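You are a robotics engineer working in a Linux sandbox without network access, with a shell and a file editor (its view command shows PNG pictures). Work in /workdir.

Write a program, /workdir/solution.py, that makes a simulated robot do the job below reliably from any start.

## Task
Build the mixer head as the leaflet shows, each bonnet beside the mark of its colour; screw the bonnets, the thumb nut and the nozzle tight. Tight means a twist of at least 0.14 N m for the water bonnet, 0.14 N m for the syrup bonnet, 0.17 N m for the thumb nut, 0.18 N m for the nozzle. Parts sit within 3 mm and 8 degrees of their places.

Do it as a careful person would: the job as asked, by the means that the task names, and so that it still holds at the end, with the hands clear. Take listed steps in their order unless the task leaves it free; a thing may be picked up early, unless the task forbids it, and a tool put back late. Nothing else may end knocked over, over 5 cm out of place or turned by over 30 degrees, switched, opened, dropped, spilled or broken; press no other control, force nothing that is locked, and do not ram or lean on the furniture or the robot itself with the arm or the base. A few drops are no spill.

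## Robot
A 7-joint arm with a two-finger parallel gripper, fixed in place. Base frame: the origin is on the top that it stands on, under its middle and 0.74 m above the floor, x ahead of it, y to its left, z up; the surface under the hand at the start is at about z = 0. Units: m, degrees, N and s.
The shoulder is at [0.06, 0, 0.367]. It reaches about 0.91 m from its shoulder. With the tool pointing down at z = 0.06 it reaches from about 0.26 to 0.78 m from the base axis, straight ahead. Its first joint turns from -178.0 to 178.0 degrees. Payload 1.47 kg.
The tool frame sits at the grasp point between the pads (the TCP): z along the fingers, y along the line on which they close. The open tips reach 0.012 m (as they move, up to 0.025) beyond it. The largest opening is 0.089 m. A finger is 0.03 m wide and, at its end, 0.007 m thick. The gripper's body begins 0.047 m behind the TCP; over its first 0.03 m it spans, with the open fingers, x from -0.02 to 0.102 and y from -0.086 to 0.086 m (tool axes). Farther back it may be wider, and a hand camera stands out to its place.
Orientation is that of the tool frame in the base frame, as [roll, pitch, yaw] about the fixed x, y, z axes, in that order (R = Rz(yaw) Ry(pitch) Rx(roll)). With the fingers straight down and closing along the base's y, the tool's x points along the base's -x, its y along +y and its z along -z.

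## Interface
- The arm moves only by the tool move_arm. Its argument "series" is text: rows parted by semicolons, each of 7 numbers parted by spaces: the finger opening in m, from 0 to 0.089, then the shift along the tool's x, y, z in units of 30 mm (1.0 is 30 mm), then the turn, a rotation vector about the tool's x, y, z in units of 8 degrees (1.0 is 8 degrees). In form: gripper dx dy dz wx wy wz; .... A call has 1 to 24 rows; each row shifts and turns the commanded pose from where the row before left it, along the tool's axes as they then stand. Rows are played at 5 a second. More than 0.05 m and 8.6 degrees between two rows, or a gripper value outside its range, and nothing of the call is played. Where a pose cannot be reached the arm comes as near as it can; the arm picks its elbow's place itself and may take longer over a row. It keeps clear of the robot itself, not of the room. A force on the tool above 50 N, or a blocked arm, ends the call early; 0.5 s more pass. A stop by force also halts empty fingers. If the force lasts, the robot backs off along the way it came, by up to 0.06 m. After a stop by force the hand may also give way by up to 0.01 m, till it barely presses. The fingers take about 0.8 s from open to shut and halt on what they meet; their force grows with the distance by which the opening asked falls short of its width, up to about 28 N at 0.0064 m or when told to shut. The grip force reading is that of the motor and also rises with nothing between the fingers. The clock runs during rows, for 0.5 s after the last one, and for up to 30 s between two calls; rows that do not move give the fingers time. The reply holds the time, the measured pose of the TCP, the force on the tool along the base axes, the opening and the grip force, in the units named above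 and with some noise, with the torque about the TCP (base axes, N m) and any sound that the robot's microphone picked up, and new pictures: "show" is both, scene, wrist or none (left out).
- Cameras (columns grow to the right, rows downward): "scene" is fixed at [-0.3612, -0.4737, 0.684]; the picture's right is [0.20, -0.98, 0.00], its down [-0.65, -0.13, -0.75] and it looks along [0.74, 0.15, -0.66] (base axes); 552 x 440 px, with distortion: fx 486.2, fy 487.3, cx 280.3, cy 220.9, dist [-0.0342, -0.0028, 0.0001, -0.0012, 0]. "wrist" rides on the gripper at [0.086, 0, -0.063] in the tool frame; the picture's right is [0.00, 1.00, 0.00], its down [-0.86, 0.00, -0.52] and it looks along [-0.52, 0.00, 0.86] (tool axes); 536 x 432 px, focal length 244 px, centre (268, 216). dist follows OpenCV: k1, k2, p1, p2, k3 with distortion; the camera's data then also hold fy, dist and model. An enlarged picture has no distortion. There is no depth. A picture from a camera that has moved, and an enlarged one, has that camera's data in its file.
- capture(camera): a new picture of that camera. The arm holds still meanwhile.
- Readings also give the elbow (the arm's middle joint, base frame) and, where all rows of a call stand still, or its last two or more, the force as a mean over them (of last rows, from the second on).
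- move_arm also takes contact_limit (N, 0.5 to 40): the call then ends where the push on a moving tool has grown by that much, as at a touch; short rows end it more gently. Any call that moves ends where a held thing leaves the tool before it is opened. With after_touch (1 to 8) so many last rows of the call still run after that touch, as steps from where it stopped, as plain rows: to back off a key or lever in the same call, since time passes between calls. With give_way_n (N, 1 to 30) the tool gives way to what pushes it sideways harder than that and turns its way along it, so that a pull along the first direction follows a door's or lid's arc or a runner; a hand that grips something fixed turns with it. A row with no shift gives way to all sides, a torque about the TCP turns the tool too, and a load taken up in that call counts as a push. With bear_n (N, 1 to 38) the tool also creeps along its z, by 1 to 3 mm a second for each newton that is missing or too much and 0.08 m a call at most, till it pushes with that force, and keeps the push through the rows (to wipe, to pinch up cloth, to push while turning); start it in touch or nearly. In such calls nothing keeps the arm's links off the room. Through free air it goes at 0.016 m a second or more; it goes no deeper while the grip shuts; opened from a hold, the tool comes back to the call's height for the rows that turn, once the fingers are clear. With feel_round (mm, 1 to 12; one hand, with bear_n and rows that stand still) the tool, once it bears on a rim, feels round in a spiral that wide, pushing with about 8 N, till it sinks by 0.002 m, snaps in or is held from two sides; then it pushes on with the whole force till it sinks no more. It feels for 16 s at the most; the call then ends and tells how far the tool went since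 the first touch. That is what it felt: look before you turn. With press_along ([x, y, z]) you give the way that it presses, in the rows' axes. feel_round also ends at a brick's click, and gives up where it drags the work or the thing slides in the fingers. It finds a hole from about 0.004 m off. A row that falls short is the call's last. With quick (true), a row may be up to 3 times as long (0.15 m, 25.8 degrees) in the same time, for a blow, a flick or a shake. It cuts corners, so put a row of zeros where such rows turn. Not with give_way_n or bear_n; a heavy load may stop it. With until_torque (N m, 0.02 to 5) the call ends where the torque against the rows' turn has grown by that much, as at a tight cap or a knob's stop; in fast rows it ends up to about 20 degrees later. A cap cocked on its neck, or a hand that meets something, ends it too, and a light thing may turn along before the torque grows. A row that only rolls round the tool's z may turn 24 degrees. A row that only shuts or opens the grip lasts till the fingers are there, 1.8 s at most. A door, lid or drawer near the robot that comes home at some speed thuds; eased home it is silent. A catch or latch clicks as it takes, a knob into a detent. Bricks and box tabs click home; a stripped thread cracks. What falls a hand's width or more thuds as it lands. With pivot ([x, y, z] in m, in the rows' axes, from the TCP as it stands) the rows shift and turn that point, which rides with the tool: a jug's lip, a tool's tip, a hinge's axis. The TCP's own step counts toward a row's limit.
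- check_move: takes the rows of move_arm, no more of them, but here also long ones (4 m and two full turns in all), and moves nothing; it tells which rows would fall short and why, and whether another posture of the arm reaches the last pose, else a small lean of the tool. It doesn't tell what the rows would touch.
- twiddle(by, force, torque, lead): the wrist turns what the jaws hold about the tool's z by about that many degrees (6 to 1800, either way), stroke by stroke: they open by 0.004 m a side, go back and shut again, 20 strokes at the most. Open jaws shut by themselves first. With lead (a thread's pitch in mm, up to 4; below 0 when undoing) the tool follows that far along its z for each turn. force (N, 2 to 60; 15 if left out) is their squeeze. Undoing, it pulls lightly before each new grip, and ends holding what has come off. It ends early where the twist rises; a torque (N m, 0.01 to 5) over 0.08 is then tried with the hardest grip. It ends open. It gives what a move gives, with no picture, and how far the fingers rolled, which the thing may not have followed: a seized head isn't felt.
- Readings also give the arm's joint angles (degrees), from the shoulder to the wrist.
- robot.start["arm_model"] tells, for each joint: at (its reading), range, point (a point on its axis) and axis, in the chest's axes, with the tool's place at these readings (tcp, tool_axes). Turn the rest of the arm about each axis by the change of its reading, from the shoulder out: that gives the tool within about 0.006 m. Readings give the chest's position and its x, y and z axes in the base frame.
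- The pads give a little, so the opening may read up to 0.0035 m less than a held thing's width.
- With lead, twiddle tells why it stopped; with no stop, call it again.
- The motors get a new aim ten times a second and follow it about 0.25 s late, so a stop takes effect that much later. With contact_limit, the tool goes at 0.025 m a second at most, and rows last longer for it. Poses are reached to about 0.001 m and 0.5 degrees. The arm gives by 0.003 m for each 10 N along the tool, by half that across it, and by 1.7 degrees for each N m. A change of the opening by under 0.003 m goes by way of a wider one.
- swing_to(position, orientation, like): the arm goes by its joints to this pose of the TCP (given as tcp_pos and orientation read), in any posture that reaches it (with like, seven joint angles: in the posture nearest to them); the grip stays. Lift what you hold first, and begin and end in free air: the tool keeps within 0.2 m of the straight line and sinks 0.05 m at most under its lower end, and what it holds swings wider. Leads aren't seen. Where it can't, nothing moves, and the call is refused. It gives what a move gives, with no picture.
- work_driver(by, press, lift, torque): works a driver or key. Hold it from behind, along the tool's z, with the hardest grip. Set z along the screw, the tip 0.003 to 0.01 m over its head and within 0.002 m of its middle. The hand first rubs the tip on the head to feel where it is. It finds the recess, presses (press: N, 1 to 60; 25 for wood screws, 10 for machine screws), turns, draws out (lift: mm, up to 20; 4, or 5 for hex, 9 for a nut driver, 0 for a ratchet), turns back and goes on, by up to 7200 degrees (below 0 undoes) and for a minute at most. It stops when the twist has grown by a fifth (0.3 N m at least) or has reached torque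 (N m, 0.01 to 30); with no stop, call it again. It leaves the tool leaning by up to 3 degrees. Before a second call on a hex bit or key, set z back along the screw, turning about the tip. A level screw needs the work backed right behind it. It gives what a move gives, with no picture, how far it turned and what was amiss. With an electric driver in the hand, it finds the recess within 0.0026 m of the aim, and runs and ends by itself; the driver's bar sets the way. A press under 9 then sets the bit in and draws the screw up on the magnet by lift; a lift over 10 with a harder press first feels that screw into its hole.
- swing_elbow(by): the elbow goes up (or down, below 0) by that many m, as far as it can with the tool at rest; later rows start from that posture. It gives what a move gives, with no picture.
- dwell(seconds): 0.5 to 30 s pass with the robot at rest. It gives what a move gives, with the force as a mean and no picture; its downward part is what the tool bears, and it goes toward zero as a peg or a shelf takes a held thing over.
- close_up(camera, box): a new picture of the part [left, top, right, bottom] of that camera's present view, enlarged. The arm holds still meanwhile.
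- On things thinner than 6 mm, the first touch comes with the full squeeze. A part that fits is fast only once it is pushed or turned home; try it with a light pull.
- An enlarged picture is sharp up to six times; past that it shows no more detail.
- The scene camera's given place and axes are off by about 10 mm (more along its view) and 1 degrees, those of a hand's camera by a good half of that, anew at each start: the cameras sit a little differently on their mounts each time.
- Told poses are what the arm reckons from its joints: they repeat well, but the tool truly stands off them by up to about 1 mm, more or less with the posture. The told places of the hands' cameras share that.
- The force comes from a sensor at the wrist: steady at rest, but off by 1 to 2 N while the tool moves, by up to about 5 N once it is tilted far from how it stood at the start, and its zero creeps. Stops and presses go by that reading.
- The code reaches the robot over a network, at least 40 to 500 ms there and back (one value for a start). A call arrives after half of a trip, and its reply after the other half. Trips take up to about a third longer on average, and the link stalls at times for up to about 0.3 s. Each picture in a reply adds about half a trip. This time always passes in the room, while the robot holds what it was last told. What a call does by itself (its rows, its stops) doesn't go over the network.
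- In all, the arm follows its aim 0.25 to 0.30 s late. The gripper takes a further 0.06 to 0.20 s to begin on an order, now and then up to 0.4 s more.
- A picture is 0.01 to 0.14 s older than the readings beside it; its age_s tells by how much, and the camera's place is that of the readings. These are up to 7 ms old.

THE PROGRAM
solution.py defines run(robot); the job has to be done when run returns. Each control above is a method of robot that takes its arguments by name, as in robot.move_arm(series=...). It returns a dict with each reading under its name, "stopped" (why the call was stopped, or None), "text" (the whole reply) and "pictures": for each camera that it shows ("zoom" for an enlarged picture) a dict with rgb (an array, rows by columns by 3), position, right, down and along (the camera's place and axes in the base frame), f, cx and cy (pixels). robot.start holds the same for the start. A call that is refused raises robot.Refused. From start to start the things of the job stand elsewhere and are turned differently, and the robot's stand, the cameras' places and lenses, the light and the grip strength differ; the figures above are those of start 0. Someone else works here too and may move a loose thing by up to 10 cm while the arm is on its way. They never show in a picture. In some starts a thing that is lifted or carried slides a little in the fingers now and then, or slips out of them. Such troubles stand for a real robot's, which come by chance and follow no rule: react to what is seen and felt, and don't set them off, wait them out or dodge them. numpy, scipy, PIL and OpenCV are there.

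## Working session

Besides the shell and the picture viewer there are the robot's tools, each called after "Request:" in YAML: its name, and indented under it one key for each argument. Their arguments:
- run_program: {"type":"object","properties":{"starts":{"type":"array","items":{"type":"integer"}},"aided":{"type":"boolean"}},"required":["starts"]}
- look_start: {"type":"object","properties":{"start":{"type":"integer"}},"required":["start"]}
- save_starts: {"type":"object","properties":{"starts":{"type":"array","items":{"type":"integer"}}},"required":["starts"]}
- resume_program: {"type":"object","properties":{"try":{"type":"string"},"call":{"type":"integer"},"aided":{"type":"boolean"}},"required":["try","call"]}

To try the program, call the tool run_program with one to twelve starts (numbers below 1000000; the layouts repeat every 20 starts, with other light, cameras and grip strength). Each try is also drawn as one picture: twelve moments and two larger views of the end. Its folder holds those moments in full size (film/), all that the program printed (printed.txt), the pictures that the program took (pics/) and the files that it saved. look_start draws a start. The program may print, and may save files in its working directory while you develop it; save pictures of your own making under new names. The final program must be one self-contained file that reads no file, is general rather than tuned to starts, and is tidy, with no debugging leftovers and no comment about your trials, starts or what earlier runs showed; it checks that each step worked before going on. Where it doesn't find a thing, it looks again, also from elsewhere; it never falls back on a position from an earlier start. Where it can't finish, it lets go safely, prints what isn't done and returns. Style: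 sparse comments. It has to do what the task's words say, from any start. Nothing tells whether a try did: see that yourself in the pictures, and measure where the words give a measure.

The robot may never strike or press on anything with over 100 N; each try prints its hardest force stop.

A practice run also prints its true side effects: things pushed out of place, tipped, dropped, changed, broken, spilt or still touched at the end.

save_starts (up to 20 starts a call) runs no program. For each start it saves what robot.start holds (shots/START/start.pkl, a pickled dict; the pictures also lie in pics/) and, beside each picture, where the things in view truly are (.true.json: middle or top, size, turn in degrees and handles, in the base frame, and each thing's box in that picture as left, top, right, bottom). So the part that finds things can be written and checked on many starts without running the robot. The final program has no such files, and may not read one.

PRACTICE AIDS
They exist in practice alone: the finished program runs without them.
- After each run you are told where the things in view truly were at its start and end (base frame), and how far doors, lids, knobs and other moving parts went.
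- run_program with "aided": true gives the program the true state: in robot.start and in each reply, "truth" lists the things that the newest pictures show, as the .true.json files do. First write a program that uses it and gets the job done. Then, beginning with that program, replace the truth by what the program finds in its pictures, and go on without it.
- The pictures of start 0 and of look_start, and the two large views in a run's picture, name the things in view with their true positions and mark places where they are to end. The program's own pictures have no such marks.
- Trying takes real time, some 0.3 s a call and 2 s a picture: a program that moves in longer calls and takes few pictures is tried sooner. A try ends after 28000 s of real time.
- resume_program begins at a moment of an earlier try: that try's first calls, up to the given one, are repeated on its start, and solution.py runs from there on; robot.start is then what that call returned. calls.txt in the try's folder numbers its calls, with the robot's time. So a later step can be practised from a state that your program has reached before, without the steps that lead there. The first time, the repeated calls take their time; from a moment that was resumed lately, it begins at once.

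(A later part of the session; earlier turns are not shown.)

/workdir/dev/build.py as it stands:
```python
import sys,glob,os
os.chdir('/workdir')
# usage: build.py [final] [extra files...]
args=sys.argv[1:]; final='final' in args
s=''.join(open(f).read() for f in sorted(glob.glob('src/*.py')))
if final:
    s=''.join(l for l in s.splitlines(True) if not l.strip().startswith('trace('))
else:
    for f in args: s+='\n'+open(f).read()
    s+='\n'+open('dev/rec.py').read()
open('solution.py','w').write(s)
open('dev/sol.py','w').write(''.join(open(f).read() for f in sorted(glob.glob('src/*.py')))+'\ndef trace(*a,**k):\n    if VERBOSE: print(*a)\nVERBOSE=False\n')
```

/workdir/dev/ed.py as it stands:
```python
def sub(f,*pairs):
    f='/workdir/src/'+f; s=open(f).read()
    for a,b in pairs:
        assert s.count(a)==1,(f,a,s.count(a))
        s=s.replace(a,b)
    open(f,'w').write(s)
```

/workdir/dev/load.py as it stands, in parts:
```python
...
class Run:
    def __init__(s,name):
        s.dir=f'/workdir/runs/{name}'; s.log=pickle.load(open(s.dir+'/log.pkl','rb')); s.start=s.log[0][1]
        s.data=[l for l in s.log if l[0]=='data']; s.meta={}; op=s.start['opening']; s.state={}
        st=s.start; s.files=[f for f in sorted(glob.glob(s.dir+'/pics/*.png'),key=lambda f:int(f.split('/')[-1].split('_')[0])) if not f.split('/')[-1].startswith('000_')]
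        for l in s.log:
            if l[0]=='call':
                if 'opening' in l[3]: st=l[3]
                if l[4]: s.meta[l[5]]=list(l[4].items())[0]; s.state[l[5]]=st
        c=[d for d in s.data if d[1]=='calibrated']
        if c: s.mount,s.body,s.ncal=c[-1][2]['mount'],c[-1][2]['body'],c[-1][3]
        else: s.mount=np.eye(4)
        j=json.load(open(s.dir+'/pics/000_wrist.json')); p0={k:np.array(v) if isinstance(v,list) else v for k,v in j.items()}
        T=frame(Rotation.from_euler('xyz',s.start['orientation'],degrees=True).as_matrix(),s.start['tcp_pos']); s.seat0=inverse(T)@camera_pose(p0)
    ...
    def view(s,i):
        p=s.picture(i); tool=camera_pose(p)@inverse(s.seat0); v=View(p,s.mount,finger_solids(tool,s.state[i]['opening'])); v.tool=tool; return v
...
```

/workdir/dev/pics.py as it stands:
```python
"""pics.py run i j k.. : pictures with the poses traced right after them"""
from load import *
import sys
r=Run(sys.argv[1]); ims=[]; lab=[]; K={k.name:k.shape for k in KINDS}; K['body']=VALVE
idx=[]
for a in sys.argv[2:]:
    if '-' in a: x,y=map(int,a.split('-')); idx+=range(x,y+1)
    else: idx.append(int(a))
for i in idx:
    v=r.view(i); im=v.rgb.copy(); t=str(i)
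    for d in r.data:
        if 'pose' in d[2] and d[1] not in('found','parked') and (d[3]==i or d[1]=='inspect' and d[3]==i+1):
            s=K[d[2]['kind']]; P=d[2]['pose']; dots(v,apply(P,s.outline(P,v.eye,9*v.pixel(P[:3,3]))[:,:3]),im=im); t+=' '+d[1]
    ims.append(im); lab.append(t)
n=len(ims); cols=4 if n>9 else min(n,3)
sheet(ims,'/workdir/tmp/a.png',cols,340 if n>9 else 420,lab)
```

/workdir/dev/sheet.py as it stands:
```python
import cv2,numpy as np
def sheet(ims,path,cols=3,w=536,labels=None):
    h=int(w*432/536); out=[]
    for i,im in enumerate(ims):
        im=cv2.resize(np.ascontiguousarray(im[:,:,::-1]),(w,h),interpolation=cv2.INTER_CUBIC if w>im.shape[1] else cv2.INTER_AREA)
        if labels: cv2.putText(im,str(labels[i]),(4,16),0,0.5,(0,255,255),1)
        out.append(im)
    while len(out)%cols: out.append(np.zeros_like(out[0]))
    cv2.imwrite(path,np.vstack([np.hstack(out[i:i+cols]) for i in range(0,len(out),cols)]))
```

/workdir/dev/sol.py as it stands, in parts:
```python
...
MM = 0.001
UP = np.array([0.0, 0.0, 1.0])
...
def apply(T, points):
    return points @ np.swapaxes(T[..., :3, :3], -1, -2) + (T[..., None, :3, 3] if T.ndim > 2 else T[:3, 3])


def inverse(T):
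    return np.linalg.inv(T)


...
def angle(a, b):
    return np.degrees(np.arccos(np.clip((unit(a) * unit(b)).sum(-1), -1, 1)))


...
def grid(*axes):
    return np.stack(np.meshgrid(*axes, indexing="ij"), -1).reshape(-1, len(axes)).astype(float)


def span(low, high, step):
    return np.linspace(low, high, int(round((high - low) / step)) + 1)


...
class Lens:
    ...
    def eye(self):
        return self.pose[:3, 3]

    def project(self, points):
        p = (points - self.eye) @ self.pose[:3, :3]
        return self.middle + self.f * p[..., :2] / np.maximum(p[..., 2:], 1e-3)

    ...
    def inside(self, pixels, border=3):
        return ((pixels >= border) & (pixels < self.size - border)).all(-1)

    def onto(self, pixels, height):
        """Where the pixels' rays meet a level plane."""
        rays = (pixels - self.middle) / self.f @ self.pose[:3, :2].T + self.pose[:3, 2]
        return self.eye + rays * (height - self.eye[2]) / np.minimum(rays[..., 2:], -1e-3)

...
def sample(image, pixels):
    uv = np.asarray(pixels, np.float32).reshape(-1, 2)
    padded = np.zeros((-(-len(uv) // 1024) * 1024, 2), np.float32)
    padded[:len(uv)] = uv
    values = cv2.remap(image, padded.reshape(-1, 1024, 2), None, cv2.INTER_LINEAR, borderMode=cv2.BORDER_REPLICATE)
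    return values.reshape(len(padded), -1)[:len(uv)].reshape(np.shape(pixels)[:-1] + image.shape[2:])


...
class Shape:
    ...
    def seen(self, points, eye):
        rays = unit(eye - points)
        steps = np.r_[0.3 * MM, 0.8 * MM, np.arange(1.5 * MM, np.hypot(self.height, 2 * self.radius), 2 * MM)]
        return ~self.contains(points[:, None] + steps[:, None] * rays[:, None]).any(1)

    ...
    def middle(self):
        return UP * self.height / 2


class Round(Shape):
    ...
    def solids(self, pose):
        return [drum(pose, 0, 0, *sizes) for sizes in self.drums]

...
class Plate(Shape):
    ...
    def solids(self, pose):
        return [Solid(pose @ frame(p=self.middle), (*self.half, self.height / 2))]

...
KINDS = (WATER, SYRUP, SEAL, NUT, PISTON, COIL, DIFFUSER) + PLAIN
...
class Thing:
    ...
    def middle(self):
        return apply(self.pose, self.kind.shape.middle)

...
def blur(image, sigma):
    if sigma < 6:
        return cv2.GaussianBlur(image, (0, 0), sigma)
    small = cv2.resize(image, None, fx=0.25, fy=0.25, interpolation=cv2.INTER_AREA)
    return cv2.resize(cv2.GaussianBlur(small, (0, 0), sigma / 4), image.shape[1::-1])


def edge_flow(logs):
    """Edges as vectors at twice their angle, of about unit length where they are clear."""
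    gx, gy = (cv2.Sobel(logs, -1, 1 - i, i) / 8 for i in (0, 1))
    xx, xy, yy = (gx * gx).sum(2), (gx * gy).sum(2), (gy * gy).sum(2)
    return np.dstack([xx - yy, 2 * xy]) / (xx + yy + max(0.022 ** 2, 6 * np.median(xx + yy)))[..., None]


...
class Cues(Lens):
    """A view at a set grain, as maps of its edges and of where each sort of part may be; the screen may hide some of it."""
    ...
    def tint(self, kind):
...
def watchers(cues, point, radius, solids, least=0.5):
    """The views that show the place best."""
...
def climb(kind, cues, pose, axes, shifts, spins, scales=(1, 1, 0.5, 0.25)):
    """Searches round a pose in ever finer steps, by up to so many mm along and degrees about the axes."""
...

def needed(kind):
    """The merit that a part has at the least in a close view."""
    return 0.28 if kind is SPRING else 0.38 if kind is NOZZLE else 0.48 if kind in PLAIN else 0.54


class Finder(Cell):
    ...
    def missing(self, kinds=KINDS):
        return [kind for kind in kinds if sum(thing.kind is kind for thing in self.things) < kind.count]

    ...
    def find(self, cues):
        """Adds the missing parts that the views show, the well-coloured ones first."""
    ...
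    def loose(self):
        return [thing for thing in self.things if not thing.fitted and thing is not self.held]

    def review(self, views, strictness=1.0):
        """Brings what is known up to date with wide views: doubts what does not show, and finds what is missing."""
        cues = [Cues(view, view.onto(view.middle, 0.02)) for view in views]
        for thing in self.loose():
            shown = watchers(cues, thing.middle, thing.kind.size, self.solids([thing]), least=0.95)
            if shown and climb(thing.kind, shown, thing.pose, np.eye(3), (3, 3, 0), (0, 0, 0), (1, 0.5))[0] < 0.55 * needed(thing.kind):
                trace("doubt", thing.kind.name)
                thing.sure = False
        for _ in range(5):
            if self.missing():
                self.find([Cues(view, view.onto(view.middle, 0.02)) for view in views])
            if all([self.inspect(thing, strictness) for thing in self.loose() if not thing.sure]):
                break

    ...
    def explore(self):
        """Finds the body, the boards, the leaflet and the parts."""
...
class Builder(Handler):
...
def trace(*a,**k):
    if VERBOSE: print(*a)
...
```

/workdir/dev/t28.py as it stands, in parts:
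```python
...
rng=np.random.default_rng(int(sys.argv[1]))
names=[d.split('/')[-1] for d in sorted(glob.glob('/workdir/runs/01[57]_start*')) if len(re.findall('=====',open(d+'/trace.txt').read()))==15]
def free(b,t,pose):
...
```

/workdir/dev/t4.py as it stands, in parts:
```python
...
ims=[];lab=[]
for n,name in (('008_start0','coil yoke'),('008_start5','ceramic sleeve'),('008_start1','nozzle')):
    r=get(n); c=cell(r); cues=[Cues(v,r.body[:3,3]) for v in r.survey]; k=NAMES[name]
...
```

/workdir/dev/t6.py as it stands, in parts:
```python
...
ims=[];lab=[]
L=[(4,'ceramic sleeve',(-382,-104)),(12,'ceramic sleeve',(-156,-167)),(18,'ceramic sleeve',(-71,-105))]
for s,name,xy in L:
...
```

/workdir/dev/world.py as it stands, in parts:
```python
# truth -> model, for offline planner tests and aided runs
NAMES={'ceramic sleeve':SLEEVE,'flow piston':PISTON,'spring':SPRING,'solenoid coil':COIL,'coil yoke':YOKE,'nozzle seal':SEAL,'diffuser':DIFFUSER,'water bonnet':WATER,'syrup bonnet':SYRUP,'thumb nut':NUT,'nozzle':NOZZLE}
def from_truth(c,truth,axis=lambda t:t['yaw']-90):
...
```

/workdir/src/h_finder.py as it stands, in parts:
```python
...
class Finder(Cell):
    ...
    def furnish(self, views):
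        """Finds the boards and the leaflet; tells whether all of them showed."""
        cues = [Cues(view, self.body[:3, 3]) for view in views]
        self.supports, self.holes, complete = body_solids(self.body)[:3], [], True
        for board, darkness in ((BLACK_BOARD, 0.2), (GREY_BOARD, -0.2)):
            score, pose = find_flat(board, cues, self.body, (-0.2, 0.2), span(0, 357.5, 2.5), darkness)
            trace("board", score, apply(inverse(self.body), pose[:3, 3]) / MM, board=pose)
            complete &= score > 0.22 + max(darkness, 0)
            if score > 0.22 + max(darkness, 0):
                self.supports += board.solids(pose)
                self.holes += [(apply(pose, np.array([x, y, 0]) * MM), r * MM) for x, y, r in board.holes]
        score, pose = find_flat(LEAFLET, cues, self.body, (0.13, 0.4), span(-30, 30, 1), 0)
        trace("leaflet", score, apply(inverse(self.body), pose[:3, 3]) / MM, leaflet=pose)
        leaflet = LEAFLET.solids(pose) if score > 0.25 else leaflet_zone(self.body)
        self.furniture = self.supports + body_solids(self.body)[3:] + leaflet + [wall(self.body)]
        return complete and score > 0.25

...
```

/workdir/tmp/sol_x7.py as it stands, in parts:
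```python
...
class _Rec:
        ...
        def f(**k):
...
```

```bash
cd /workdir; cat src/g_find.py; cat src/c_view.py
```

```text
# ---------------------------------------------------------------- finding things in pictures

GRAIN, FINE = 0.0007, 0.00035


def blur(image, sigma):
    if sigma < 6:
        return cv2.GaussianBlur(image, (0, 0), sigma)
    small = cv2.resize(image, None, fx=0.25, fy=0.25, interpolation=cv2.INTER_AREA)
    return cv2.resize(cv2.GaussianBlur(small, (0, 0), sigma / 4), image.shape[1::-1])


def edge_flow(logs):
    """Edges as vectors at twice their angle, of about unit length where they are clear."""
    gx, gy = (cv2.Sobel(logs, -1, 1 - i, i) / 8 for i in (0, 1))
    xx, xy, yy = (gx * gx).sum(2), (gx * gy).sum(2), (gy * gy).sum(2)
    return np.dstack([xx - yy, 2 * xy]) / (xx + yy + max(0.022 ** 2, 6 * np.median(xx + yy)))[..., None]


def doubled(normals):
    return np.stack([normals[:, 0] ** 2 - normals[:, 1] ** 2, 2 * normals[:, 0] * normals[:, 1]], 1)


class Cues(Lens):
    """A view at a set grain, as maps of its edges and of where each sort of part may be; the screen may hide some of it."""

    def __init__(self, view, point, grain=GRAIN, screen=()):
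        size = np.round(view.size * min(1, view.pixel(point) / grain)).astype(int)
        scale = size[0] / view.size[0]
        super().__init__(view.pose, view.f * scale, (view.middle + 0.5) * size / view.size - 0.5, size)
        rgb = blur(cv2.resize(view.rgb.astype(np.float32), size.tolist(), interpolation=cv2.INTER_AREA), 0.7)
        self.view, self.grain, self.screen, self.maps, logs = view, grain, screen, {}, np.log(rgb + 8)
        self.flow = edge_flow(np.log(rgb + 20))
        self.busy, self.open = np.linalg.norm(self.flow, axis=2), np.pad(np.ones(size[::-1] - 4, np.uint8), 2)
        self.chroma = logs[..., ::2] - logs[..., 1:2] - np.float32([0.025, -0.065])
        self.dark = np.clip((np.percentile(logs[..., 1], 85) - logs.max(2) - 0.6) / 0.4, 0, 1)
        self.mask(view.hand)

    def tint(self, kind):
        strength = np.linalg.norm(kind.colour)
        way = kind.colour / strength if strength > 0.2 else np.array([0, 1])
        off = (self.chroma - kind.colour) @ np.array([way / max(0.33 * strength, 0.16), way[::-1] * [1, -1] / (0.1 + 0.07 * strength)]).T
        like = np.exp(-0.5 * (off ** 2).sum(2))
        if kind is COIL:
            return np.maximum(like, self.dark * np.exp(-0.5 * (self.chroma ** 2).sum(2) / 0.2 ** 2))
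        if kind is SPRING:
            return like * blur(self.busy, 1.2 * GRAIN / self.grain)
        return like * (self.dark if kind is DIFFUSER else 1 - 0.7 * self.dark if kind in (SLEEVE, YOKE) else 1)

    def paint(self, corners, value):
        pixels = np.clip(self.project(corners), -9999, 9999)
        cv2.fillConvexPoly(self.open, cv2.convexHull(np.round(pixels).astype(np.int32)), value)
        self.maps = {}

    def mask(self, solids):
        """Takes known things out of the picture; the plain top of a wide, low one stays in."""
        for solid in sorted(solids, key=lambda solid: solid.top):
            corners = solid.corners(1.5 * MM)
            if ((corners - self.eye) @ self.pose[:3, 2]).min() > 0:
                self.paint(corners, 0)
                if solid.top < 0.045 and solid.half[:2].min() > 0.05 and solid.half[0] < 0.12:
                    self.paint(apply(solid.pose, grid((-1, 1), (-1, 1), [1]) * (solid.half - [0.005, 0.005, 0])), 1)

    def layers(self, kind):
        if kind not in self.maps:
            self.maps[kind] = np.dstack([blur(self.flow, 0.6), self.tint(kind), self.open]).astype(np.float32) * self.open[..., None]
        return self.maps[kind]

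    def promise(self, kind):
        """A map that is high at the middle of such a part."""
        layers, size = self.layers(kind), np.clip(kind.shape.radius * 0.7, 0.006, 0.018) / GRAIN
        strength = np.linalg.norm(layers[..., :2], axis=2)
        flow, tint = blur(layers[..., :2] * strength[..., None], size), blur(layers[..., 2], 0.7 * size)
        lumps = blur(strength ** 2, size) - np.linalg.norm(flow, axis=2)
        return lumps * tint * (1 if kind in PLAIN else np.maximum(tint - blur(tint, 2 * size), 0.05 * tint))

    def match(self, kind, R, middles):
        """For a part turned by R with its middle at each of the points, which are near one another: means of the
        edges along its outline and of its colour inside and outside, each with the share of it that is in view."""
        shape, centre = kind.shape, middles.mean(0)
        pose, layers = frame(R, centre - R @ shape.middle), self.layers(kind)
        points, tangents = placed(pose, shape.outline(pose, self.eye, max(shape.radius, shape.height / 2) / 5, True))
        pixels, normals = self.normals(points, tangents)
        border = cv2.convexHull(self.project(apply(pose, shape.hull)).astype(np.float32))[:, 0]
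        border += 4 * GRAIN / self.grain * unit(border - border.mean(0))
        flesh = apply(pose, kind.flesh)
        groups = pixels, self.project(flesh), border
        group = np.repeat(np.arange(3), [len(members) for members in groups])
        share = np.eye(3)[group] / np.bincount(group, minlength=3).clip(1)
        share[:-len(border)] *= ~hidden(np.vstack([points, flesh]), self.eye, self.screen)[:, None]
        weights = np.zeros((len(group), 4, 2, 3), np.float32)
        weights[:len(pixels), :2, 0, 0] = doubled(normals) * share[:len(pixels), :1]
        weights[:, 2, 0, 1:], weights[:, 3, 1] = share[:, 1:], share
        spots, shifts = (np.float32(p).view(np.complex64) for p in (np.vstack(groups), self.project(middles) - self.project(centre)))
        values = cv2.remap(layers, (spots.T + shifts)[..., None].view(np.float32), None, cv2.INTER_LINEAR)
        return (values.reshape(len(middles), -1) @ weights.reshape(-1, 6)).T.reshape(2, 3, -1)


def merit(kind, R, middles, cues):
    sums, shares = np.sum([cue.match(kind, R, middles) for cue in cues], 0)
    edges, inside, outside = (sums + [[0], [0], [0.15]]) / (shares + 0.15)
    if kind is SPRING:
        return 0.6 * edges + 0.6 * (inside - outside)
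    return edges * np.minimum(inside + 0.4, 1) + (0.3 * (inside - outside) if kind not in PLAIN else 0)


def watchers(cues, point, radius, solids, least=0.5):
    """The views that show the place best."""
    box = point + grid((-radius, 0, radius), (-radius, 0, radius), [0])
    shares = np.array([cue.inside(cue.project(box)).mean() for cue in cues])
    for i in np.flatnonzero(shares > 0.5):
        shares[i] -= hidden(box, cues[i].eye, [*solids, *cues[i].view.hand]).mean()
    return [cues[i] for i in np.argsort(-shares, kind="stable")[:3] if shares[i] > max(least, shares.max() - 0.25)]


def best_pose(kind, cues, options):
    """The best merit and pose among options, each a turn with points for the part's middle."""
    best = -np.inf, None
    for R, middles in options:
        merits = merit(kind, R, middles, cues)
        if merits.max() > best[0]:
            best = merits.max(), frame(R, middles[merits.argmax()] - R @ kind.shape.middle)
    return best


def climb(kind, cues, pose, axes, shifts, spins, scales=(1, 1, 0.5, 0.25)):
    """Searches round a pose in ever finer steps, by up to so many mm along and degrees about the axes."""
    for scale in scales:
        steps = grid(*[np.linspace(-d, d, 2 * int(np.ceil(d / 2)) + 1) * scale * MM for d in shifts])
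        turns = turn(np.radians(grid(*[np.linspace(-w, w, 2 * int(np.ceil(w / 6)) + 1) * scale for w in spins])) @ axes.T)
        middles = apply(pose, kind.shape.middle) + steps @ axes.T
        score, pose = best_pose(kind, cues, [(R @ pose[:3, :3], middles) for R in turns])
    return score, pose


def slipped(kind, cues, pose, axes, pivot):
    """The best merit and pose of a part that has swung about the axes' y and slid along their z; the less the likelier."""
    options, steps = [], grid([0], (-0.5, 0, 0.5), span(-2, 2, 0.5))
    for swing, rise in grid(span(-45, 45, 3), span(-16, 12, 4)):
        R = turn(np.radians(swing) * axes[:, 1])
        middles = pivot + R @ (apply(pose, kind.shape.middle) - pivot) + (steps + UP * rise) @ axes.T * MM
        score, option = best_pose(kind, cues, [(R @ pose[:3, :3], middles)])
        options.append((score - 0.004 * abs(swing) - 0.008 * abs(rise), option))
    score, pose = max(options, key=lambda entry: entry[0])
    return score, climb(kind, cues, pose, axes, (0.4, 0.3, 0.4), (0, 1.5, 0), (1, 0.5))[1]


def top_view(cues, body, height, xs, ys):
    """Edge flow and darkness of a level plane, on a grid in the body's frame."""
    fine = [span(axis[0] - MM, axis[-1] + MM, MM) for axis in (ys, xs)]
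    points = apply(body, grid(*fine, [height])[:, [1, 0, 2]]).reshape(len(fine[0]), len(fine[1]), 3)
    total, weight = 0, 0.3
    for cue in cues:
        pixels = cue.project(points)
        flow = edge_flow(sample(np.log(cue.view.image + 20), cue.view.project(points)))
        shown = cue.inside(pixels)[..., None].astype(np.float32)
        total, weight = total + shown * np.dstack([flow, sample(cue.dark, pixels)]), weight + shown
    return blur(cv2.resize((total / weight).astype(np.float32), (len(xs), len(ys)), interpolation=cv2.INTER_AREA), 0.7)


def find_flat(shape, cues, body, ys, yaws, darkness):
    """The pose of a board or of the leaflet, by its outline and by how much its darkness counts."""
    step = 3 * MM
    n = int(np.hypot(*shape.half) * MM / step) + 4
    xs, ys = np.arange(-0.45 - n * step, 0.45 + n * step, step), np.arange(ys[0] - n * step, ys[1] + n * step, step)
    plane = top_view(cues, body, shape.height, xs, ys)
    curve = shape.outline(np.eye(4), UP, step)
    curve = curve[curve[:, 2] < shape.height + 2 * MM]
    face = grid(*[np.linspace(-0.8, 0.8, 9) * half * MM for half in shape.half], [0])
    best = -np.inf, None
    for yaw in yaws:
        points, tangents = placed(flat(0, 0, yaw), curve)
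        stencil = np.zeros((2 * n + 1, 2 * n + 1, 3), np.float32)
        column, row = np.round(points[:, :2] / step).astype(int).T + n
        stencil[row, column, :2] = -doubled(tangents) / len(curve)
        column, row = np.round(apply(flat(0, 0, yaw), face)[:, :2] / step).astype(int).T + n
        stencil[row, column, 2] = darkness / len(face)
        _, score, _, (column, row) = cv2.minMaxLoc(cv2.matchTemplate(plane, stencil, cv2.TM_CCORR))
        if score > best[0]:
            best = score, body @ flat(xs[column + n], ys[row + n], yaw)
    views = [cue.view for cue in cues]
    return best[0], fit_pose(shape, best[1], views, body_solids(body), np.eye(3), (9, 9, 0.01, 0.01, 0.01, 3), (6, 4, 2.5, 1.5))


# ---------------------------------------------------------------- pictures and edge fitting

def camera_pose(picture):
    axes = np.array([picture["right"], picture["down"], picture["along"]]).T
    return frame(Rotation.from_matrix(axes).as_matrix(), picture["position"])


def nudge(change):
    return frame(turn(change[3:]), change[:3])


class Lens:
    """A pinhole camera at a pose."""

    def __init__(self, pose, f, middle, size):
        self.pose, self.f, self.middle, self.size = pose, f, np.array(middle, float), np.array(size)

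    @property
    def eye(self):
        return self.pose[:3, 3]

    def project(self, points):
        p = (points - self.eye) @ self.pose[:3, :3]
        return self.middle + self.f * p[..., :2] / np.maximum(p[..., 2:], 1e-3)

    def normals(self, points, tangents):
        pixels = self.project(points)
        along = unit(self.project(points + 1e-5 * tangents) - pixels)
        return pixels, along[:, ::-1] * [1, -1]

    def inside(self, pixels, border=3):
        return ((pixels >= border) & (pixels < self.size - border)).all(-1)

    def onto(self, pixels, height):
        """Where the pixels' rays meet a level plane."""
        rays = (pixels - self.middle) / self.f @ self.pose[:3, :2].T + self.pose[:3, 2]
        return self.eye + rays * (height - self.eye[2]) / np.minimum(rays[..., 2:], -1e-3)

    def pixel(self, point):
        """The size of a pixel at a point."""
        return ((point - self.eye) @ self.pose[:3, 2]) / self.f


def sample(image, pixels):
    uv = np.asarray(pixels, np.float32).reshape(-1, 2)
    padded = np.zeros((-(-len(uv) // 1024) * 1024, 2), np.float32)
    padded[:len(uv)] = uv
    values = cv2.remap(image, padded.reshape(-1, 1024, 2), None, cv2.INTER_LINEAR, borderMode=cv2.BORDER_REPLICATE)
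    return values.reshape(len(padded), -1)[:len(uv)].reshape(np.shape(pixels)[:-1] + image.shape[2:])


class View(Lens):
    def __init__(self, picture, mount=np.eye(4), hand=()):
        self.rgb, self.told, self.hand = picture["rgb"], camera_pose(picture), hand
        super().__init__(self.told @ mount, picture["f"], (picture["cx"], picture["cy"]), self.rgb.shape[1::-1])
        self.image = cv2.GaussianBlur(self.rgb.astype(np.float32), (0, 0), 0.8)

    def contrast(self, pixels, normals, reach):
        """The colour step at each half pixel across the expected edges."""
        offsets = span(-reach - 1, reach + 1, 0.5)
        across = pixels[:, None] + offsets[:, None] * normals[:, None]
        colours = np.mean([sample(self.image, across + side * normals[:, None, ::-1] * [1, -1])
                           for side in (-1.5, 0, 1.5)], 0)
        return offsets[1:-1], np.linalg.norm(colours[:, 2:] - colours[:, :-2], axis=2)

    def edges(self, points, tangents, reach):
        """The nearest clear edge for each outline point: its pixel, its normal and a weight."""
        pixels, normals = self.normals(points, tangents)
        offsets, step = self.contrast(pixels, normals, reach)
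        peak = (step[:, 1:-1] >= step[:, 2:]) & (step[:, 1:-1] > step[:, :-2])
        merit = peak * np.sqrt(step[:, 1:-1]) * np.exp(-0.5 * (offsets[1:-1] / (0.6 * reach)) ** 2)
        i, j = np.arange(len(step)), merit.argmax(1) + 1
        before, top, after = step[i, j - 1], step[i, j], step[i, j + 1]
        offset = offsets[j] + 0.25 * np.clip((before - after) / (before - 2 * top + after - 1e-9), -1, 1)
        weight = np.clip((top - 2) / 8, 0, 1) * self.inside(pixels) * peak.any(1)
        return pixels + offset[:, None] * normals, normals, weight


def ring(x, y, z, radius, count=32):
    """Points and tangents round a level circle."""
    a = (np.arange(count) + 0.5) * 2 * np.pi / count
    return np.stack([x + radius * np.cos(a), y + radius * np.sin(a), z + 0 * a, -np.sin(a), np.cos(a), 0 * a], 1)


def stroke(a, b, step):
    a, b = np.array(a, float), np.array(b, float)
    count = int(np.linalg.norm(b - a) / step) + 1
    points = a + (np.arange(count)[:, None] + 0.7) / (count + 0.4) * (b - a)
    return np.hstack([points, np.tile(unit(b - a), (count, 1))])


def rectangle(x, y, z, half_x, half_y, step, corner=0):
    sides = [((x - half_x + corner, y + s * half_y, z), (x + half_x - corner, y + s * half_y, z)) for s in (-1, 1)]
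    sides += [((x + s * half_x, y - half_y + corner, z), (x + s * half_x, y + half_y - corner, z)) for s in (-1, 1)]
    return np.vstack([stroke(a, b, step) for a, b in sides])


def in_metres(*curves):
    return np.vstack(curves) * [MM, MM, MM, 1, 1, 1]


def placed(T, curve):
    return apply(T, curve[:, :3]), curve[:, 3:] @ T[:3, :3].T


def hidden(points, eye, solids):
    """Which points lie behind one of the solids."""
    covered = np.zeros(len(points), bool)
    rays, far = unit(eye - points), np.linalg.norm(eye - points, axis=1)
    for solid in solids:
        radius = np.linalg.norm(solid.half)
        mid = ((solid.pose[:3, 3] - points) * rays).sum(1)
        near = np.linalg.norm(points + mid[:, None] * rays - solid.pose[:3, 3], axis=1) < radius
        near = np.flatnonzero(near & (mid > -radius) & ~covered)
        if len(near):
            depth = np.clip(mid[near, None] + radius * np.linspace(-1, 1, 25), 2 * MM, far[near, None])
            covered[near] = solid.distance(points[near, None] + depth[..., None] * rays[near, None]).min(1) < -0.4 * MM
    return covered


def solve(residuals, x, scale, rounds=3):
    """Robust Gauss-Newton; residuals(x) gives the measured terms and the prior terms."""
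    measured, prior = residuals(x)
    base = np.r_[measured, prior]
    J = np.array([(np.concatenate(residuals(x + d)) - base) / 1e-6 for d in np.eye(len(x)) * 1e-6]).T
    step = np.zeros(len(x))
    for _ in range(rounds):
        weight = np.r_[1 / (1 + ((base + J @ step)[:len(measured)] / scale) ** 2), np.ones(len(prior))]
        step = -np.linalg.solve(J.T @ (J * weight[:, None]), J.T @ (base * weight))
    return x + step
```

```bash
cd /workdir/dev; ls ../runs/018_start117/pics | head -8; cat ../runs/018_start117/pics/000_wrist.json; echo; cat > t30.py <<'E'
from load import *
import sol, resource, sys, faulthandler; faulthandler.enable()
d='/workdir/runs/018_start117'
def pic(f):
    j=json.load(open(f[:-4]+'.json')); p={k:np.array(v) if isinstance(v,list) else v for k,v in j.items()}; p['rgb']=cv2.imread(f)[:,:,::-1].copy(); return p
files=sorted(glob.glob(d+'/pics/*.png'))
class Done(Exception): pass
class F:
    class Refused(Exception): pass
    def __init__(s):
        s.start=dict(Run('017_start117').start,pictures={'wrist':pic(d+'/pics/000_wrist.png'),'scene':pic(d+'/pics/000_scene.png')}); s.st=s.start; s.files=[f for f in files if '/000_' not in f]; s.n=0
    def rss(s,w): s.n+=1; print(s.n,w,resource.getrusage(resource.RUSAGE_SELF).ru_maxrss//1024,'MB',flush=True) if s.n>24 or s.n<3 else None
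    def swing_to(s,position,orientation,like):
        s.rss('swing'); s.st=dict(s.st,tcp_pos=position,orientation=orientation,stopped=None); s.st['joint angles']=like; return s.st
    def close_up(s,**k):
        s.rss('pic')
        if not s.files: raise Done
        return {'pictures':{'zoom':pic(s.files.pop(0))}}
print(resource.getrusage(resource.RUSAGE_SELF).ru_maxrss//1024)
def tr(*a,**k):
    if a[0]: print(a[0],resource.getrusage(resource.RUSAGE_SELF).ru_maxrss//1024,end='; ')
sol.trace=tr
b=Builder(F())
try: b.explore()
except Done: print('done')
E
OMP_NUM_THREADS=1 timeout 300 python3 t30.py
```

```text
000_scene.json
000_scene.png
000_wrist.json
000_wrist.png
002_zoom.json
002_zoom.png
004_zoom.json
004_zoom.png
{"position": [0.3519, 0.3054, 0.3509], "right": [0.0006, 1.0, 0.0009], "down": [0.8555, -0.001, 0.5177], "along": [0.5177, 0.0006, -0.8555], "f": 244.3, "cx": 268.0, "cy": 216.0, "age_s": 0.112}
78
1 swing 100 MB
2 pic 100 MB
calibrated 112; 25 swing 141 MB
26 pic 141 MB
27 swing 143 MB
28 pic 143 MB
views 147; tied 147; calibrated 147; board 338; board 344; leaflet 363; found 533; found 533; found 533; found 533; found 533; found 533; found 533; found 533; found 533; found 533; found 533; found 533; found 533; found 533; found 533; 29 swing 533 MB
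30 pic 533 MB
done
```

```bash
cd /workdir/dev; python3 - <<'E'
from ed import sub
sub('g_find.py',("""        if kind not in self.maps:
            self.maps[kind] = np.dstack([blur(self.flow, 0.6), self.tint(kind), self.open]).astype(np.float32) * self.open[..., None]
""","""        if kind not in self.maps:
            self.maps = {kind: np.dstack([blur(self.flow, 0.6), self.tint(kind), self.open]).astype(np.float32) * self.open[..., None]}
"""),
("""    fine = [span(axis[0] - MM, axis[-1] + MM, MM) for axis in (ys, xs)]
    points = apply(body, grid(*fine, [height])[:, [1, 0, 2]]).reshape(len(fine[0]), len(fine[1]), 3)
    total, weight = 0, 0.3
    for cue in cues:
        pixels = cue.project(points)
        flow = edge_flow(sample(np.log(cue.view.image + 20), cue.view.project(points)))
        shown = cue.inside(pixels)[..., None].astype(np.float32)
        total, weight = total + shown * np.dstack([flow, sample(cue.dark, pixels)]), weight + shown
    return blur(cv2.resize((total / weight).astype(np.float32), (len(xs), len(ys)), interpolation=cv2.INTER_AREA), 0.7)
""","""    def drawn(lens, image):
        lens_matrix = np.array([[lens.f, 0, lens.middle[0]], [0, lens.f, lens.middle[1]], [0, 0, 1]])
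        return cv2.warpPerspective(image, lens_matrix @ (inverse(lens.pose) @ plane)[:3], (3 * len(xs), 3 * len(ys)),
                                   flags=cv2.INTER_LINEAR | cv2.WARP_INVERSE_MAP, borderMode=cv2.BORDER_REPLICATE)

    plane = body @ np.array([[MM, 0, xs[0] - MM], [0, MM, ys[0] - MM], [0, 0, height], [0, 0, 1]])
    total, weight = 0, 0.3
    for cue in cues:
        flow = edge_flow(drawn(cue.view, np.log(cue.view.image + 20)))
        shown = drawn(cue, np.pad(np.ones(cue.size[::-1] - 6, np.float32), 3))[..., None]
        total, weight = total + shown * np.dstack([flow, drawn(cue, cue.dark)]), weight + shown
    return blur(cv2.resize((total / weight).astype(np.float32), (len(xs), len(ys)), interpolation=cv2.INTER_AREA), 0.7)
"""))
sub('h_finder.py',("""        cues = [Cues(view, view.onto(view.middle, 0.02)) for view in views]
        for thing in self.loose():
            shown = watchers(cues, thing.middle, thing.kind.size, self.solids([thing]), least=0.95)
            if shown and climb(thing.kind, shown, thing.pose, np.eye(3), (3, 3, 0), (0, 0, 0), (1, 0.5))[0] < 0.55 * needed(thing.kind):
                trace("doubt", thing.kind.name)
                thing.sure = False
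        for _ in range(5):
            if self.missing():
                self.find([Cues(view, view.onto(view.middle, 0.02)) for view in views])
""","""        self.doubt(wide_cues(views))
        for _ in range(5):
            if self.missing():
                self.find(wide_cues(views))
"""),
("""    def review(self, views, strictness=1.0):
        \"\"\"Brings what is known up to date with wide views: doubts what does not show, and finds what is missing.\"\"\"
""","""    def doubt(self, cues):
        \"\"\"Marks the parts that do not show where they should.\"\"\"
        for thing in self.loose():
            shown = watchers(cues, thing.middle, thing.kind.size, self.solids([thing]), least=0.95)
            if shown and climb(thing.kind, shown, thing.pose, np.eye(3), (3, 3, 0), (0, 0, 0), (1, 0.5))[0] < 0.55 * needed(thing.kind):
                trace("doubt", thing.kind.name)
                thing.sure = False

    def review(self, views, strictness=1.0):
        \"\"\"Brings what is known up to date with wide views.\"\"\"
"""),
("""def needed(kind):""","""def wide_cues(views):
    return [Cues(view, view.onto(view.middle, 0.02)) for view in views]


def needed(kind):"""))
E
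cp sol.py ../tmp/sol_prev.py; cd ..; python3 dev/build.py; cd dev; sed -i 's|if a\[0\]: print(a\[0\],res|if a[0]: print(*a[:3],res|' t30.py; OMP_NUM_THREADS=1 timeout 300 python3 t30.py; mkdir -p ../tmp/old; cp ../tmp/sol_prev.py ../tmp/old/sol.py; cp load.py sheet.py t30.py ../tmp/old/; cd ../tmp/old;  OMP_NUM_THREADS=1 timeout 300 python3 t30.py | tail -4 | cut -c1-700
```

```text
79
1 swing 100 MB
2 pic 100 MB
calibrated 4 [ -2.31   0.26 -12.44] 112; 25 swing 141 MB
26 pic 141 MB
27 swing 144 MB
28 pic 144 MB
views 10 of 147; tied [-0.43  0.58 -0.24] [ 86.29   0.04 -63.27] 147; calibrated 6 [ -1.44   0.91 -12.43] 147; board 0.6099013090133667 [-287.18   42.11   -0.  ] 292; board 0.38029295206069946 [316.82  25.79  -0.  ] 296; leaflet 0.6392719745635986 [ 16.71 225.02   0.  ] 304; found seal 1.094936938791816 304; found coil 0.955877470207583 304; found coil 0.9466455657241974 304; found diffuser 0.9135941299237614 304; found water bonnet 0.8732805916295849 304; found thumb nut 0.8206857752427255 304; found piston 0.780008788506908 304; found syrup bonnet 0.4882089819015051 304; found piston 0.4656120290975732 304; found yoke 0.83687163240248 304; found nozzle 0.5629429801667976 304; found sleeve 0.6684784260027496 304; found sleeve 0.6084584485736081 304; found spring 0.49046776483751664 304; found spring 0.4848182945171394 304; 29 swing 304 MB
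30 pic 304 MB
done
28 pic 144 MB
views 10 of 147; tied [-0.43  0.58 -0.24] [ 86.29   0.04 -63.27] 147; calibrated 6 [ -1.44   0.91 -12.43] 147; board 0.6096013188362122 [-287.18   42.11   -0.  ] 343; board 0.38041895627975464 [316.82  25.79  -0.  ] 349; leaflet 0.639188826084137 [ 16.71 225.02   0.  ] 362; found seal 1.094936938791816 535; found coil 0.955877470207583 535; found coil 0.9466455657241974 535; found diffuser 0.9135941299237614 535; found water bonnet 0.8732805916295849 535; found thumb nut 0.8206857752427255 535; found piston 0.780008788506908 535; found syrup bonnet 0.4882089819015051 535; found piston 0.4656120290975732 535; found yoke 0.83687163240248 535; found nozzle 0.5629429801667976 535; found sleeve 0
30 pic 535 MB
done
```

```bash
cd /workdir/dev; python3 - <<'E'
from ed import sub
sub('h_finder.py',("        cues = [Cues(view, self.body[:3, 3]) for view in views]\n","        cues = wide_cues(views)\n"))
E
cd ..; python3 dev/build.py; cd dev; cat > t31.py <<'E'
"""merits of found/inspect per kind, true or false"""
from load import *
import re,sys,os
N={'spring':'spring','sleeve':'ceramic sleeve','piston':'flow piston','coil':'solenoid coil','yoke':'coil yoke','seal':'nozzle seal'}
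K={k.name:k for k in KINDS}
out={}
for d in sorted(glob.glob('/workdir/runs/01[5789]_start1??')+glob.glob('/workdir/runs/02?_start1??')):
    if not os.path.exists(d+'/log.pkl'): continue
    log=pickle.load(open(d+'/log.pkl','rb')); lines=[l for l in open(d+'/trace.txt') if re.search(r'\] (found|inspect) ',l)]
    truth=[]; i=0; seen=[]
    for l in log:
        if l[0]=='call' and l[3].get('truth') and l[4]: seen.append(l[3]['truth'])
        if l[0]=='data' and l[1] in('found','inspect'):
            k=K[l[2]['kind']]; m=apply(l[2]['pose'],k.shape.middle); sc=float(re.search(r'%s (-?[\d.]+)'%k.name,lines[i]).group(1)); i+=1
            c=[np.linalg.norm(np.array(t['middle'])-m) for T in seen[-(40 if l[1]=='found' else 2):] for t in T if t['name']==N.get(k.name,k.name) and 'middle' in t]
            ok=bool(c) and min(c)<(.012 if l[1]=='found' else .006)
            out.setdefault((k.name,l[1],ok),[]).append((sc,d[-12:].replace('_start','/'),l[3],round(angle(l[2]['pose'][:3,2],UP))))
for k in sorted(out):
    v=sorted(out[k],reverse=not k[2]); print(k,len(v),'med %.2f'%np.median([x[0] for x in v]),' '.join('%.2f(%s p%d t%d)'%x for x in v[:(7 if k[0]=='spring' else 2)]))
E
OMP_NUM_THREADS=1 timeout 300 python3 t31.py
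```

```text
('coil', 'found', False) 69 med 0.97 1.05(018/106 p14 t0) 1.05(015/106 p14 t0)
('coil', 'inspect', False) 60 med 0.96 1.06(018/106 p88 t0) 1.05(018/110 p105 t0)
('diffuser', 'found', False) 34 med 0.91 1.00(017/100 p14 t0) 1.00(015/107 p14 t0)
('diffuser', 'inspect', False) 27 med 0.86 0.99(018/110 p147 t0) 0.99(015/110 p148 t0)
('nozzle', 'found', False) 41 med 0.56 0.65(018/113 p14 t0) 0.65(015/113 p14 t0)
('nozzle', 'inspect', False) 51 med 0.54 0.62(017/114 p150 t0) 0.61(017/100 p139 t0)
('piston', 'found', False) 71 med 0.79 0.87(015/101 p14 t0) 0.86(018/103 p14 t0)
('piston', 'inspect', False) 104 med 0.81 0.95(015/106 p44 t0) 0.93(018/118 p44 t0)
('seal', 'found', False) 35 med 1.07 1.12(018/113 p14 t0) 1.12(018/101 p14 t0)
('seal', 'inspect', False) 28 med 1.02 1.10(018/118 p122 t0) 1.06(018/109 p120 t0)
('sleeve', 'found', False) 71 med 0.69 0.79(018/118 p14 t0) 0.77(015/113 p14 t0)
('sleeve', 'inspect', False) 78 med 0.71 0.81(017/102 p22 t0) 0.81(015/105 p20 t0)
('spring', 'found', False) 77 med 0.51 0.62(018/107 p14 t0) 0.61(015/107 p14 t0) 0.60(018/109 p14 t0) 0.60(018/109 p14 t0) 0.60(018/101 p14 t0) 0.60(015/112 p14 t0) 0.60(015/109 p14 t0)
('spring', 'inspect', False) 178 med 0.56 0.69(018/106 p18 t0) 0.69(015/106 p18 t0) 0.68(018/118 p60 t0) 0.68(018/106 p60 t0) 0.68(018/101 p58 t0) 0.68(018/101 p50 t0) 0.68(017/100 p16 t0)
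('syrup bonnet', 'found', False) 35 med 0.83 0.93(015/107 p14 t0) 0.92(018/113 p14 t0)
('syrup bonnet', 'inspect', False) 74 med 0.88 0.95(018/113 p86 t0) 0.95(015/102 p78 t90)
('thumb nut', 'found', False) 34 med 0.97 1.05(015/105 p14 t0) 1.04(017/108 p14 t0)
('thumb nut', 'inspect', False) 31 med 0.93 1.00(015/112 p112 t0) 0.98(018/113 p120 t0)
('water bonnet', 'found', False) 35 med 0.83 0.96(015/103 p14 t0) 0.95(018/103 p14 t0)
('water bonnet', 'inspect', False) 37 med 0.80 0.90(018/105 p105 t0) 0.87(017/115 p80 t0)
('yoke', 'found', False) 37 med 0.79 0.87(018/113 p14 t0) 0.86(015/113 p14 t0)
('yoke', 'inspect', False) 40 med 0.69 0.80(018/109 p102 t0) 0.80(015/109 p100 t0)
```

```bash
cd /workdir/dev; python3 - <<'E'
import pickle
log=pickle.load(open('/workdir/runs/018_start103/log.pkl','rb'))
print(log[0][1].get('truth')[:2])
for l in log[:40]:
    if l[0]=='call': print(l[1],list(l[3].keys())[-3:],len(l[3].get('truth') or []))
E
ls ../runs/018_start103/pics | head -12
```

```text
[{'name': 'ceramic sleeve', 'centre': [0.422, -0.31, 0.017], 'size': [0.018, 0.018, 0.034], 'yaw': 59.0, 'tilt': 0, 'foot_top_z': [0.0, 0.034]}, {'name': 'flow piston', 'centre': [0.323, -0.446, 0.022], 'size': [0.016, 0.016, 0.043], 'yaw': 50.0, 'tilt': 0, 'foot_top_z': [0.0, 0.043]}]
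swing_to ['chest position', 'chest axes', 'truth'] 16
close_up ['text', '1.78 times; it has an f, cx and cy of its own', 'truth'] 16
swing_to ['chest position', 'chest axes', 'truth'] 16
close_up ['text', '2.11 times; it has an f, cx and cy of its own', 'truth'] 16
swing_to ['chest position', 'chest axes', 'truth'] 16
close_up ['text', '1.94 times; it has an f, cx and cy of its own', 'truth'] 16
swing_to ['chest position', 'chest axes', 'truth'] 16
close_up ['text', '2.19 times; it has an f, cx and cy of its own', 'truth'] 16
swing_to ['chest position', 'chest axes', 'truth'] 16
close_up ['text', '1.86 times; it has an f, cx and cy of its own', 'truth'] 16
swing_to ['chest position', 'chest axes', 'truth'] 16
close_up ['text', '1.86 times; it has an f, cx and cy of its own', 'truth'] 16
swing_to ['chest position', 'chest axes', 'truth'] 16
close_up ['text', '1.86 times; it has an f, cx and cy of its own', 'truth'] 16
swing_to ['chest position', 'chest axes', 'truth'] 16
close_up ['text', '1.86 times; it has an f, cx and cy of its own', 'truth'] 16
swing_to ['chest position', 'chest axes', 'truth'] 16
close_up ['text', '1.86 times; it has an f, cx and cy of its own', 'truth'] 16
swing_to ['chest position', 'chest axes', 'truth'] 16
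close_up ['text', '1.86 times; it has an f, cx and cy of its own', 'truth'] 16
swing_to ['chest position', 'chest axes', 'truth'] 16
close_up ['text', '1.86 times; it has an f, cx and cy of its own', 'truth'] 16
swing_to ['chest position', 'chest axes', 'truth'] 16
close_up ['text', '1.86 times; it has an f, cx and cy of its own', 'truth'] 16
swing_to ['chest position', 'chest axes', 'truth'] 16
close_up ['text', '1.86 times; it has an f, cx and cy of its own', 'truth'] 16
swing_to ['chest position', 'chest axes', 'truth'] 16
close_up ['text', '1.86 times; it has an f, cx and cy of its own', 'truth'] 16
000_scene.json
000_scene.png
000_wrist.json
000_wrist.png
002_zoom.json
002_zoom.png
005_zoom.json
005_zoom.png
007_zoom.json
007_zoom.png
010_zoom.json
010_zoom.png
```

```bash
cd /workdir/dev; sed -i "s/t\['middle'\]/t['centre']/; s/'middle' in t/'centre' in t/" t31.py; sed -i "s/for x in v\[:(7 if k\[0\]=='spring' else 2)\]/for x in v[:(9 if k[0]=='spring' else 3)]/" t31.py; OMP_NUM_THREADS=1 timeout 300 python3 t31.py | grep -v "found', True"; sed -n 1,32p ../runs/018_start103/trace.txt | cut -c1-150 | tail -22; python3 pics.py 018_start103 17-20 63-64 | tail -7
```

```text
('coil', 'found', np.True_) 69 med 0.97 0.81(015/109 p14 t0) 0.83(018/110 p14 t0) 0.84(015/110 p14 t0)
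('coil', 'inspect', np.False_) 1 med 0.01 0.01(015/102 p100 t90)
('coil', 'inspect', np.True_) 59 med 0.96 0.72(015/105 p98 t0) 0.78(018/105 p125 t0) 0.82(017/116 p98 t0)
('diffuser', 'found', np.True_) 34 med 0.91 0.81(015/102 p13 t0) 0.81(017/102 p14 t0) 0.81(018/112 p14 t0)
('diffuser', 'inspect', np.True_) 27 med 0.86 0.78(015/105 p141 t0) 0.78(017/108 p136 t0) 0.79(017/114 p142 t0)
('nozzle', 'found', np.False_) 5 med 0.41 0.47(017/117 p22 t0) 0.44(017/117 p24 t90) 0.41(015/103 p14 t90)
('nozzle', 'found', np.True_) 36 med 0.56 0.37(015/103 p24 t0) 0.38(015/107 p14 t0) 0.38(018/107 p14 t0)
('nozzle', 'inspect', np.False_) 5 med 0.19 0.34(017/117 p24 t11) 0.30(017/117 p26 t88) 0.19(015/103 p22 t90)
('nozzle', 'inspect', np.True_) 46 med 0.54 0.32(017/117 p18 t0) 0.41(018/110 p16 t0) 0.44(015/110 p16 t0)
('piston', 'found', np.True_) 71 med 0.79 0.40(017/117 p14 t85) 0.56(018/109 p14 t0) 0.57(015/109 p14 t0)
('piston', 'inspect', np.True_) 104 med 0.81 0.64(017/117 p106 t85) 0.68(017/117 p142 t85) 0.68(017/117 p148 t85)
('seal', 'found', np.True_) 35 med 1.07 0.92(017/111 p14 t0) 0.93(017/107 p14 t0) 0.95(018/103 p14 t0)
('seal', 'inspect', np.True_) 28 med 1.02 0.92(018/105 p159 t0) 0.94(015/105 p133 t0) 0.95(017/102 p126 t0)
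('sleeve', 'found', np.True_) 71 med 0.69 0.41(015/110 p14 t90) 0.43(018/110 p14 t90) 0.58(017/115 p14 t90)
('sleeve', 'inspect', np.False_) 3 med 0.03 0.15(018/113 p32 t48) 0.03(015/113 p32 t0) 0.02(017/111 p32 t90)
('sleeve', 'inspect', np.True_) 75 med 0.71 0.52(015/110 p24 t90) 0.53(015/110 p20 t90) 0.54(018/110 p24 t90)
('spring', 'found', np.False_) 7 med 0.38 0.42(018/119 p14 t0) 0.42(018/103 p105 t90) 0.40(018/103 p107 t90) 0.38(018/103 p14 t0) 0.38(015/103 p14 t0) 0.37(018/103 p14 t90) 0.34(015/103 p20 t0)
('spring', 'found', np.True_) 70 med 0.52 0.26(015/103 p89 t0) 0.29(017/104 p14 t0) 0.37(018/103 p20 t0) 0.39(015/103 p14 t0) 0.39(017/115 p14 t0) 0.40(015/105 p14 t0) 0.40(015/110 p14 t0) 0.41(017/102 p14 t0) 0.41(018/105 p14 t0)
('spring', 'inspect', np.False_) 35 med 0.31 0.42(018/103 p103 t178) 0.40(018/103 p100 t163) 0.39(018/103 p64 t112) 0.38(018/119 p20 t17) 0.38(018/103 p91 t170) 0.35(018/103 p114 t71) 0.35(018/103 p111 t70) 0.35(018/103 p109 t70) 0.34(018/103 p170 t83)
('spring', 'inspect', np.True_) 143 med 0.59 0.41(017/119 p18 t90) 0.42(017/104 p37 t90) 0.42(017/104 p52 t90) 0.43(017/119 p67 t90) 0.43(017/119 p99 t90) 0.43(017/119 p107 t90) 0.43(018/119 p34 t90) 0.44(017/119 p83 t90) 0.44(017/119 p115 t90)
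('syrup bonnet', 'found', np.True_) 35 med 0.83 0.51(015/106 p14 t90) 0.55(018/106 p14 t90) 0.69(015/112 p14 t90)
('syrup bonnet', 'inspect', np.False_) 1 med 0.10 0.10(015/105 p84 t80)
('syrup bonnet', 'inspect', np.True_) 73 med 0.88 0.73(018/109 p76 t90) 0.77(015/109 p74 t90) 0.77(017/108 p78 t90)
('thumb nut', 'found', np.True_) 34 med 0.97 0.65(018/106 p14 t90) 0.69(015/106 p14 t90) 0.79(017/119 p14 t0)
('thumb nut', 'inspect', np.False_) 1 med 0.07 0.07(017/107 p125 t90)
('thumb nut', 'inspect', np.True_) 30 med 0.93 0.79(015/103 p145 t0) 0.79(018/106 p112 t90) 0.82(015/106 p132 t90)
('water bonnet', 'found', np.True_) 35 med 0.83 0.65(015/107 p14 t90) 0.67(018/107 p14 t90) 0.69(017/107 p14 t90)
('water bonnet', 'inspect', np.False_) 1 med 0.03 0.03(018/105 p101 t90)
('water bonnet', 'inspect', np.True_) 36 med 0.80 0.72(015/105 p74 t0) 0.72(017/114 p66 t90) 0.72(018/107 p66 t90)
('yoke', 'found', np.True_) 37 med 0.79 0.54(017/111 p121 t0) 0.64(018/110 p14 t0) 0.67(015/110 p14 t0)
('yoke', 'inspect', np.False_) 1 med 0.21 0.21(017/111 p119 t0)
('yoke', 'inspect', np.True_) 39 med 0.69 0.59(017/107 p110 t0) 0.60(017/102 p108 t0) 0.61(017/111 p123 t7)
[28 p14 43s] found seal 0.95 [313.45 -59.45  22.5 ] 0.00
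[28 p14 43s] found coil 0.95 [ 424.46 -204.45   15.  ] 0.00
[28 p14 43s] found syrup bonnet 0.91 [ 131.48 -570.46   28.5 ] 0.00
[28 p14 43s] found diffuser 0.88 [204.45   8.54  25.  ] 0.00
[28 p14 43s] found piston 0.86 [ 369.46 -226.45   21.7 ] 0.00
[28 p14 43s] found piston 0.84 [ 324.47 -446.45   21.7 ] 0.00
[28 p14 43s] found yoke 0.73 [321.66  53.6   22.  ] 0.00
[28 p14 43s] found nozzle 0.45 [ 344.6  -313.59   35.  ] 180.00
[28 p14 43s] found sleeve 0.75 [ 214.47 -420.46   17.  ] 0.00
[28 p14 43s] found sleeve 0.66 [ 423.46 -310.45   17.  ] 0.00
[28 p14 43s] found spring 0.38 [ 358.46 -225.45   10.  ] 0.00
[28 p14 43s] found spring 0.37 [310.45  26.55  26.76] 90.00
[32 p16 48s] inspect nozzle 0.48 [ 1.57 -2.83  0.68] tilt 5.50 z 0.84
[37 p18 64s] inspect spring 0.13 [ 2.   -6.   -3.24] tilt 90.00 z 6.76
[41 p20 76s] inspect spring 0.33 [-1.87  2.5  -8.75] tilt 99.00 z 19.58
[41 p20 76s] found spring 0.37 [  85.47 -324.46   10.  ] 0.00
[46 p22 90s] inspect spring 0.50 [0. 0. 0.] tilt 0.00 z 0.00
[46 p22 90s] ===== sleeve
[50 p24 100s] inspect sleeve 0.74 [-0.85 -0.42  0.36] tilt 0.14 z 0.36
[51 p25 100s] plan sleeve 1.21 0.00 None 0
[56 p26 113s] hover sleeve 0.68 [-0.68  0.44  0.  ]
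[60 p26 122s] shut -0.10 [-0.4   0.15  0.18] [0.  0.2 0.3]
```

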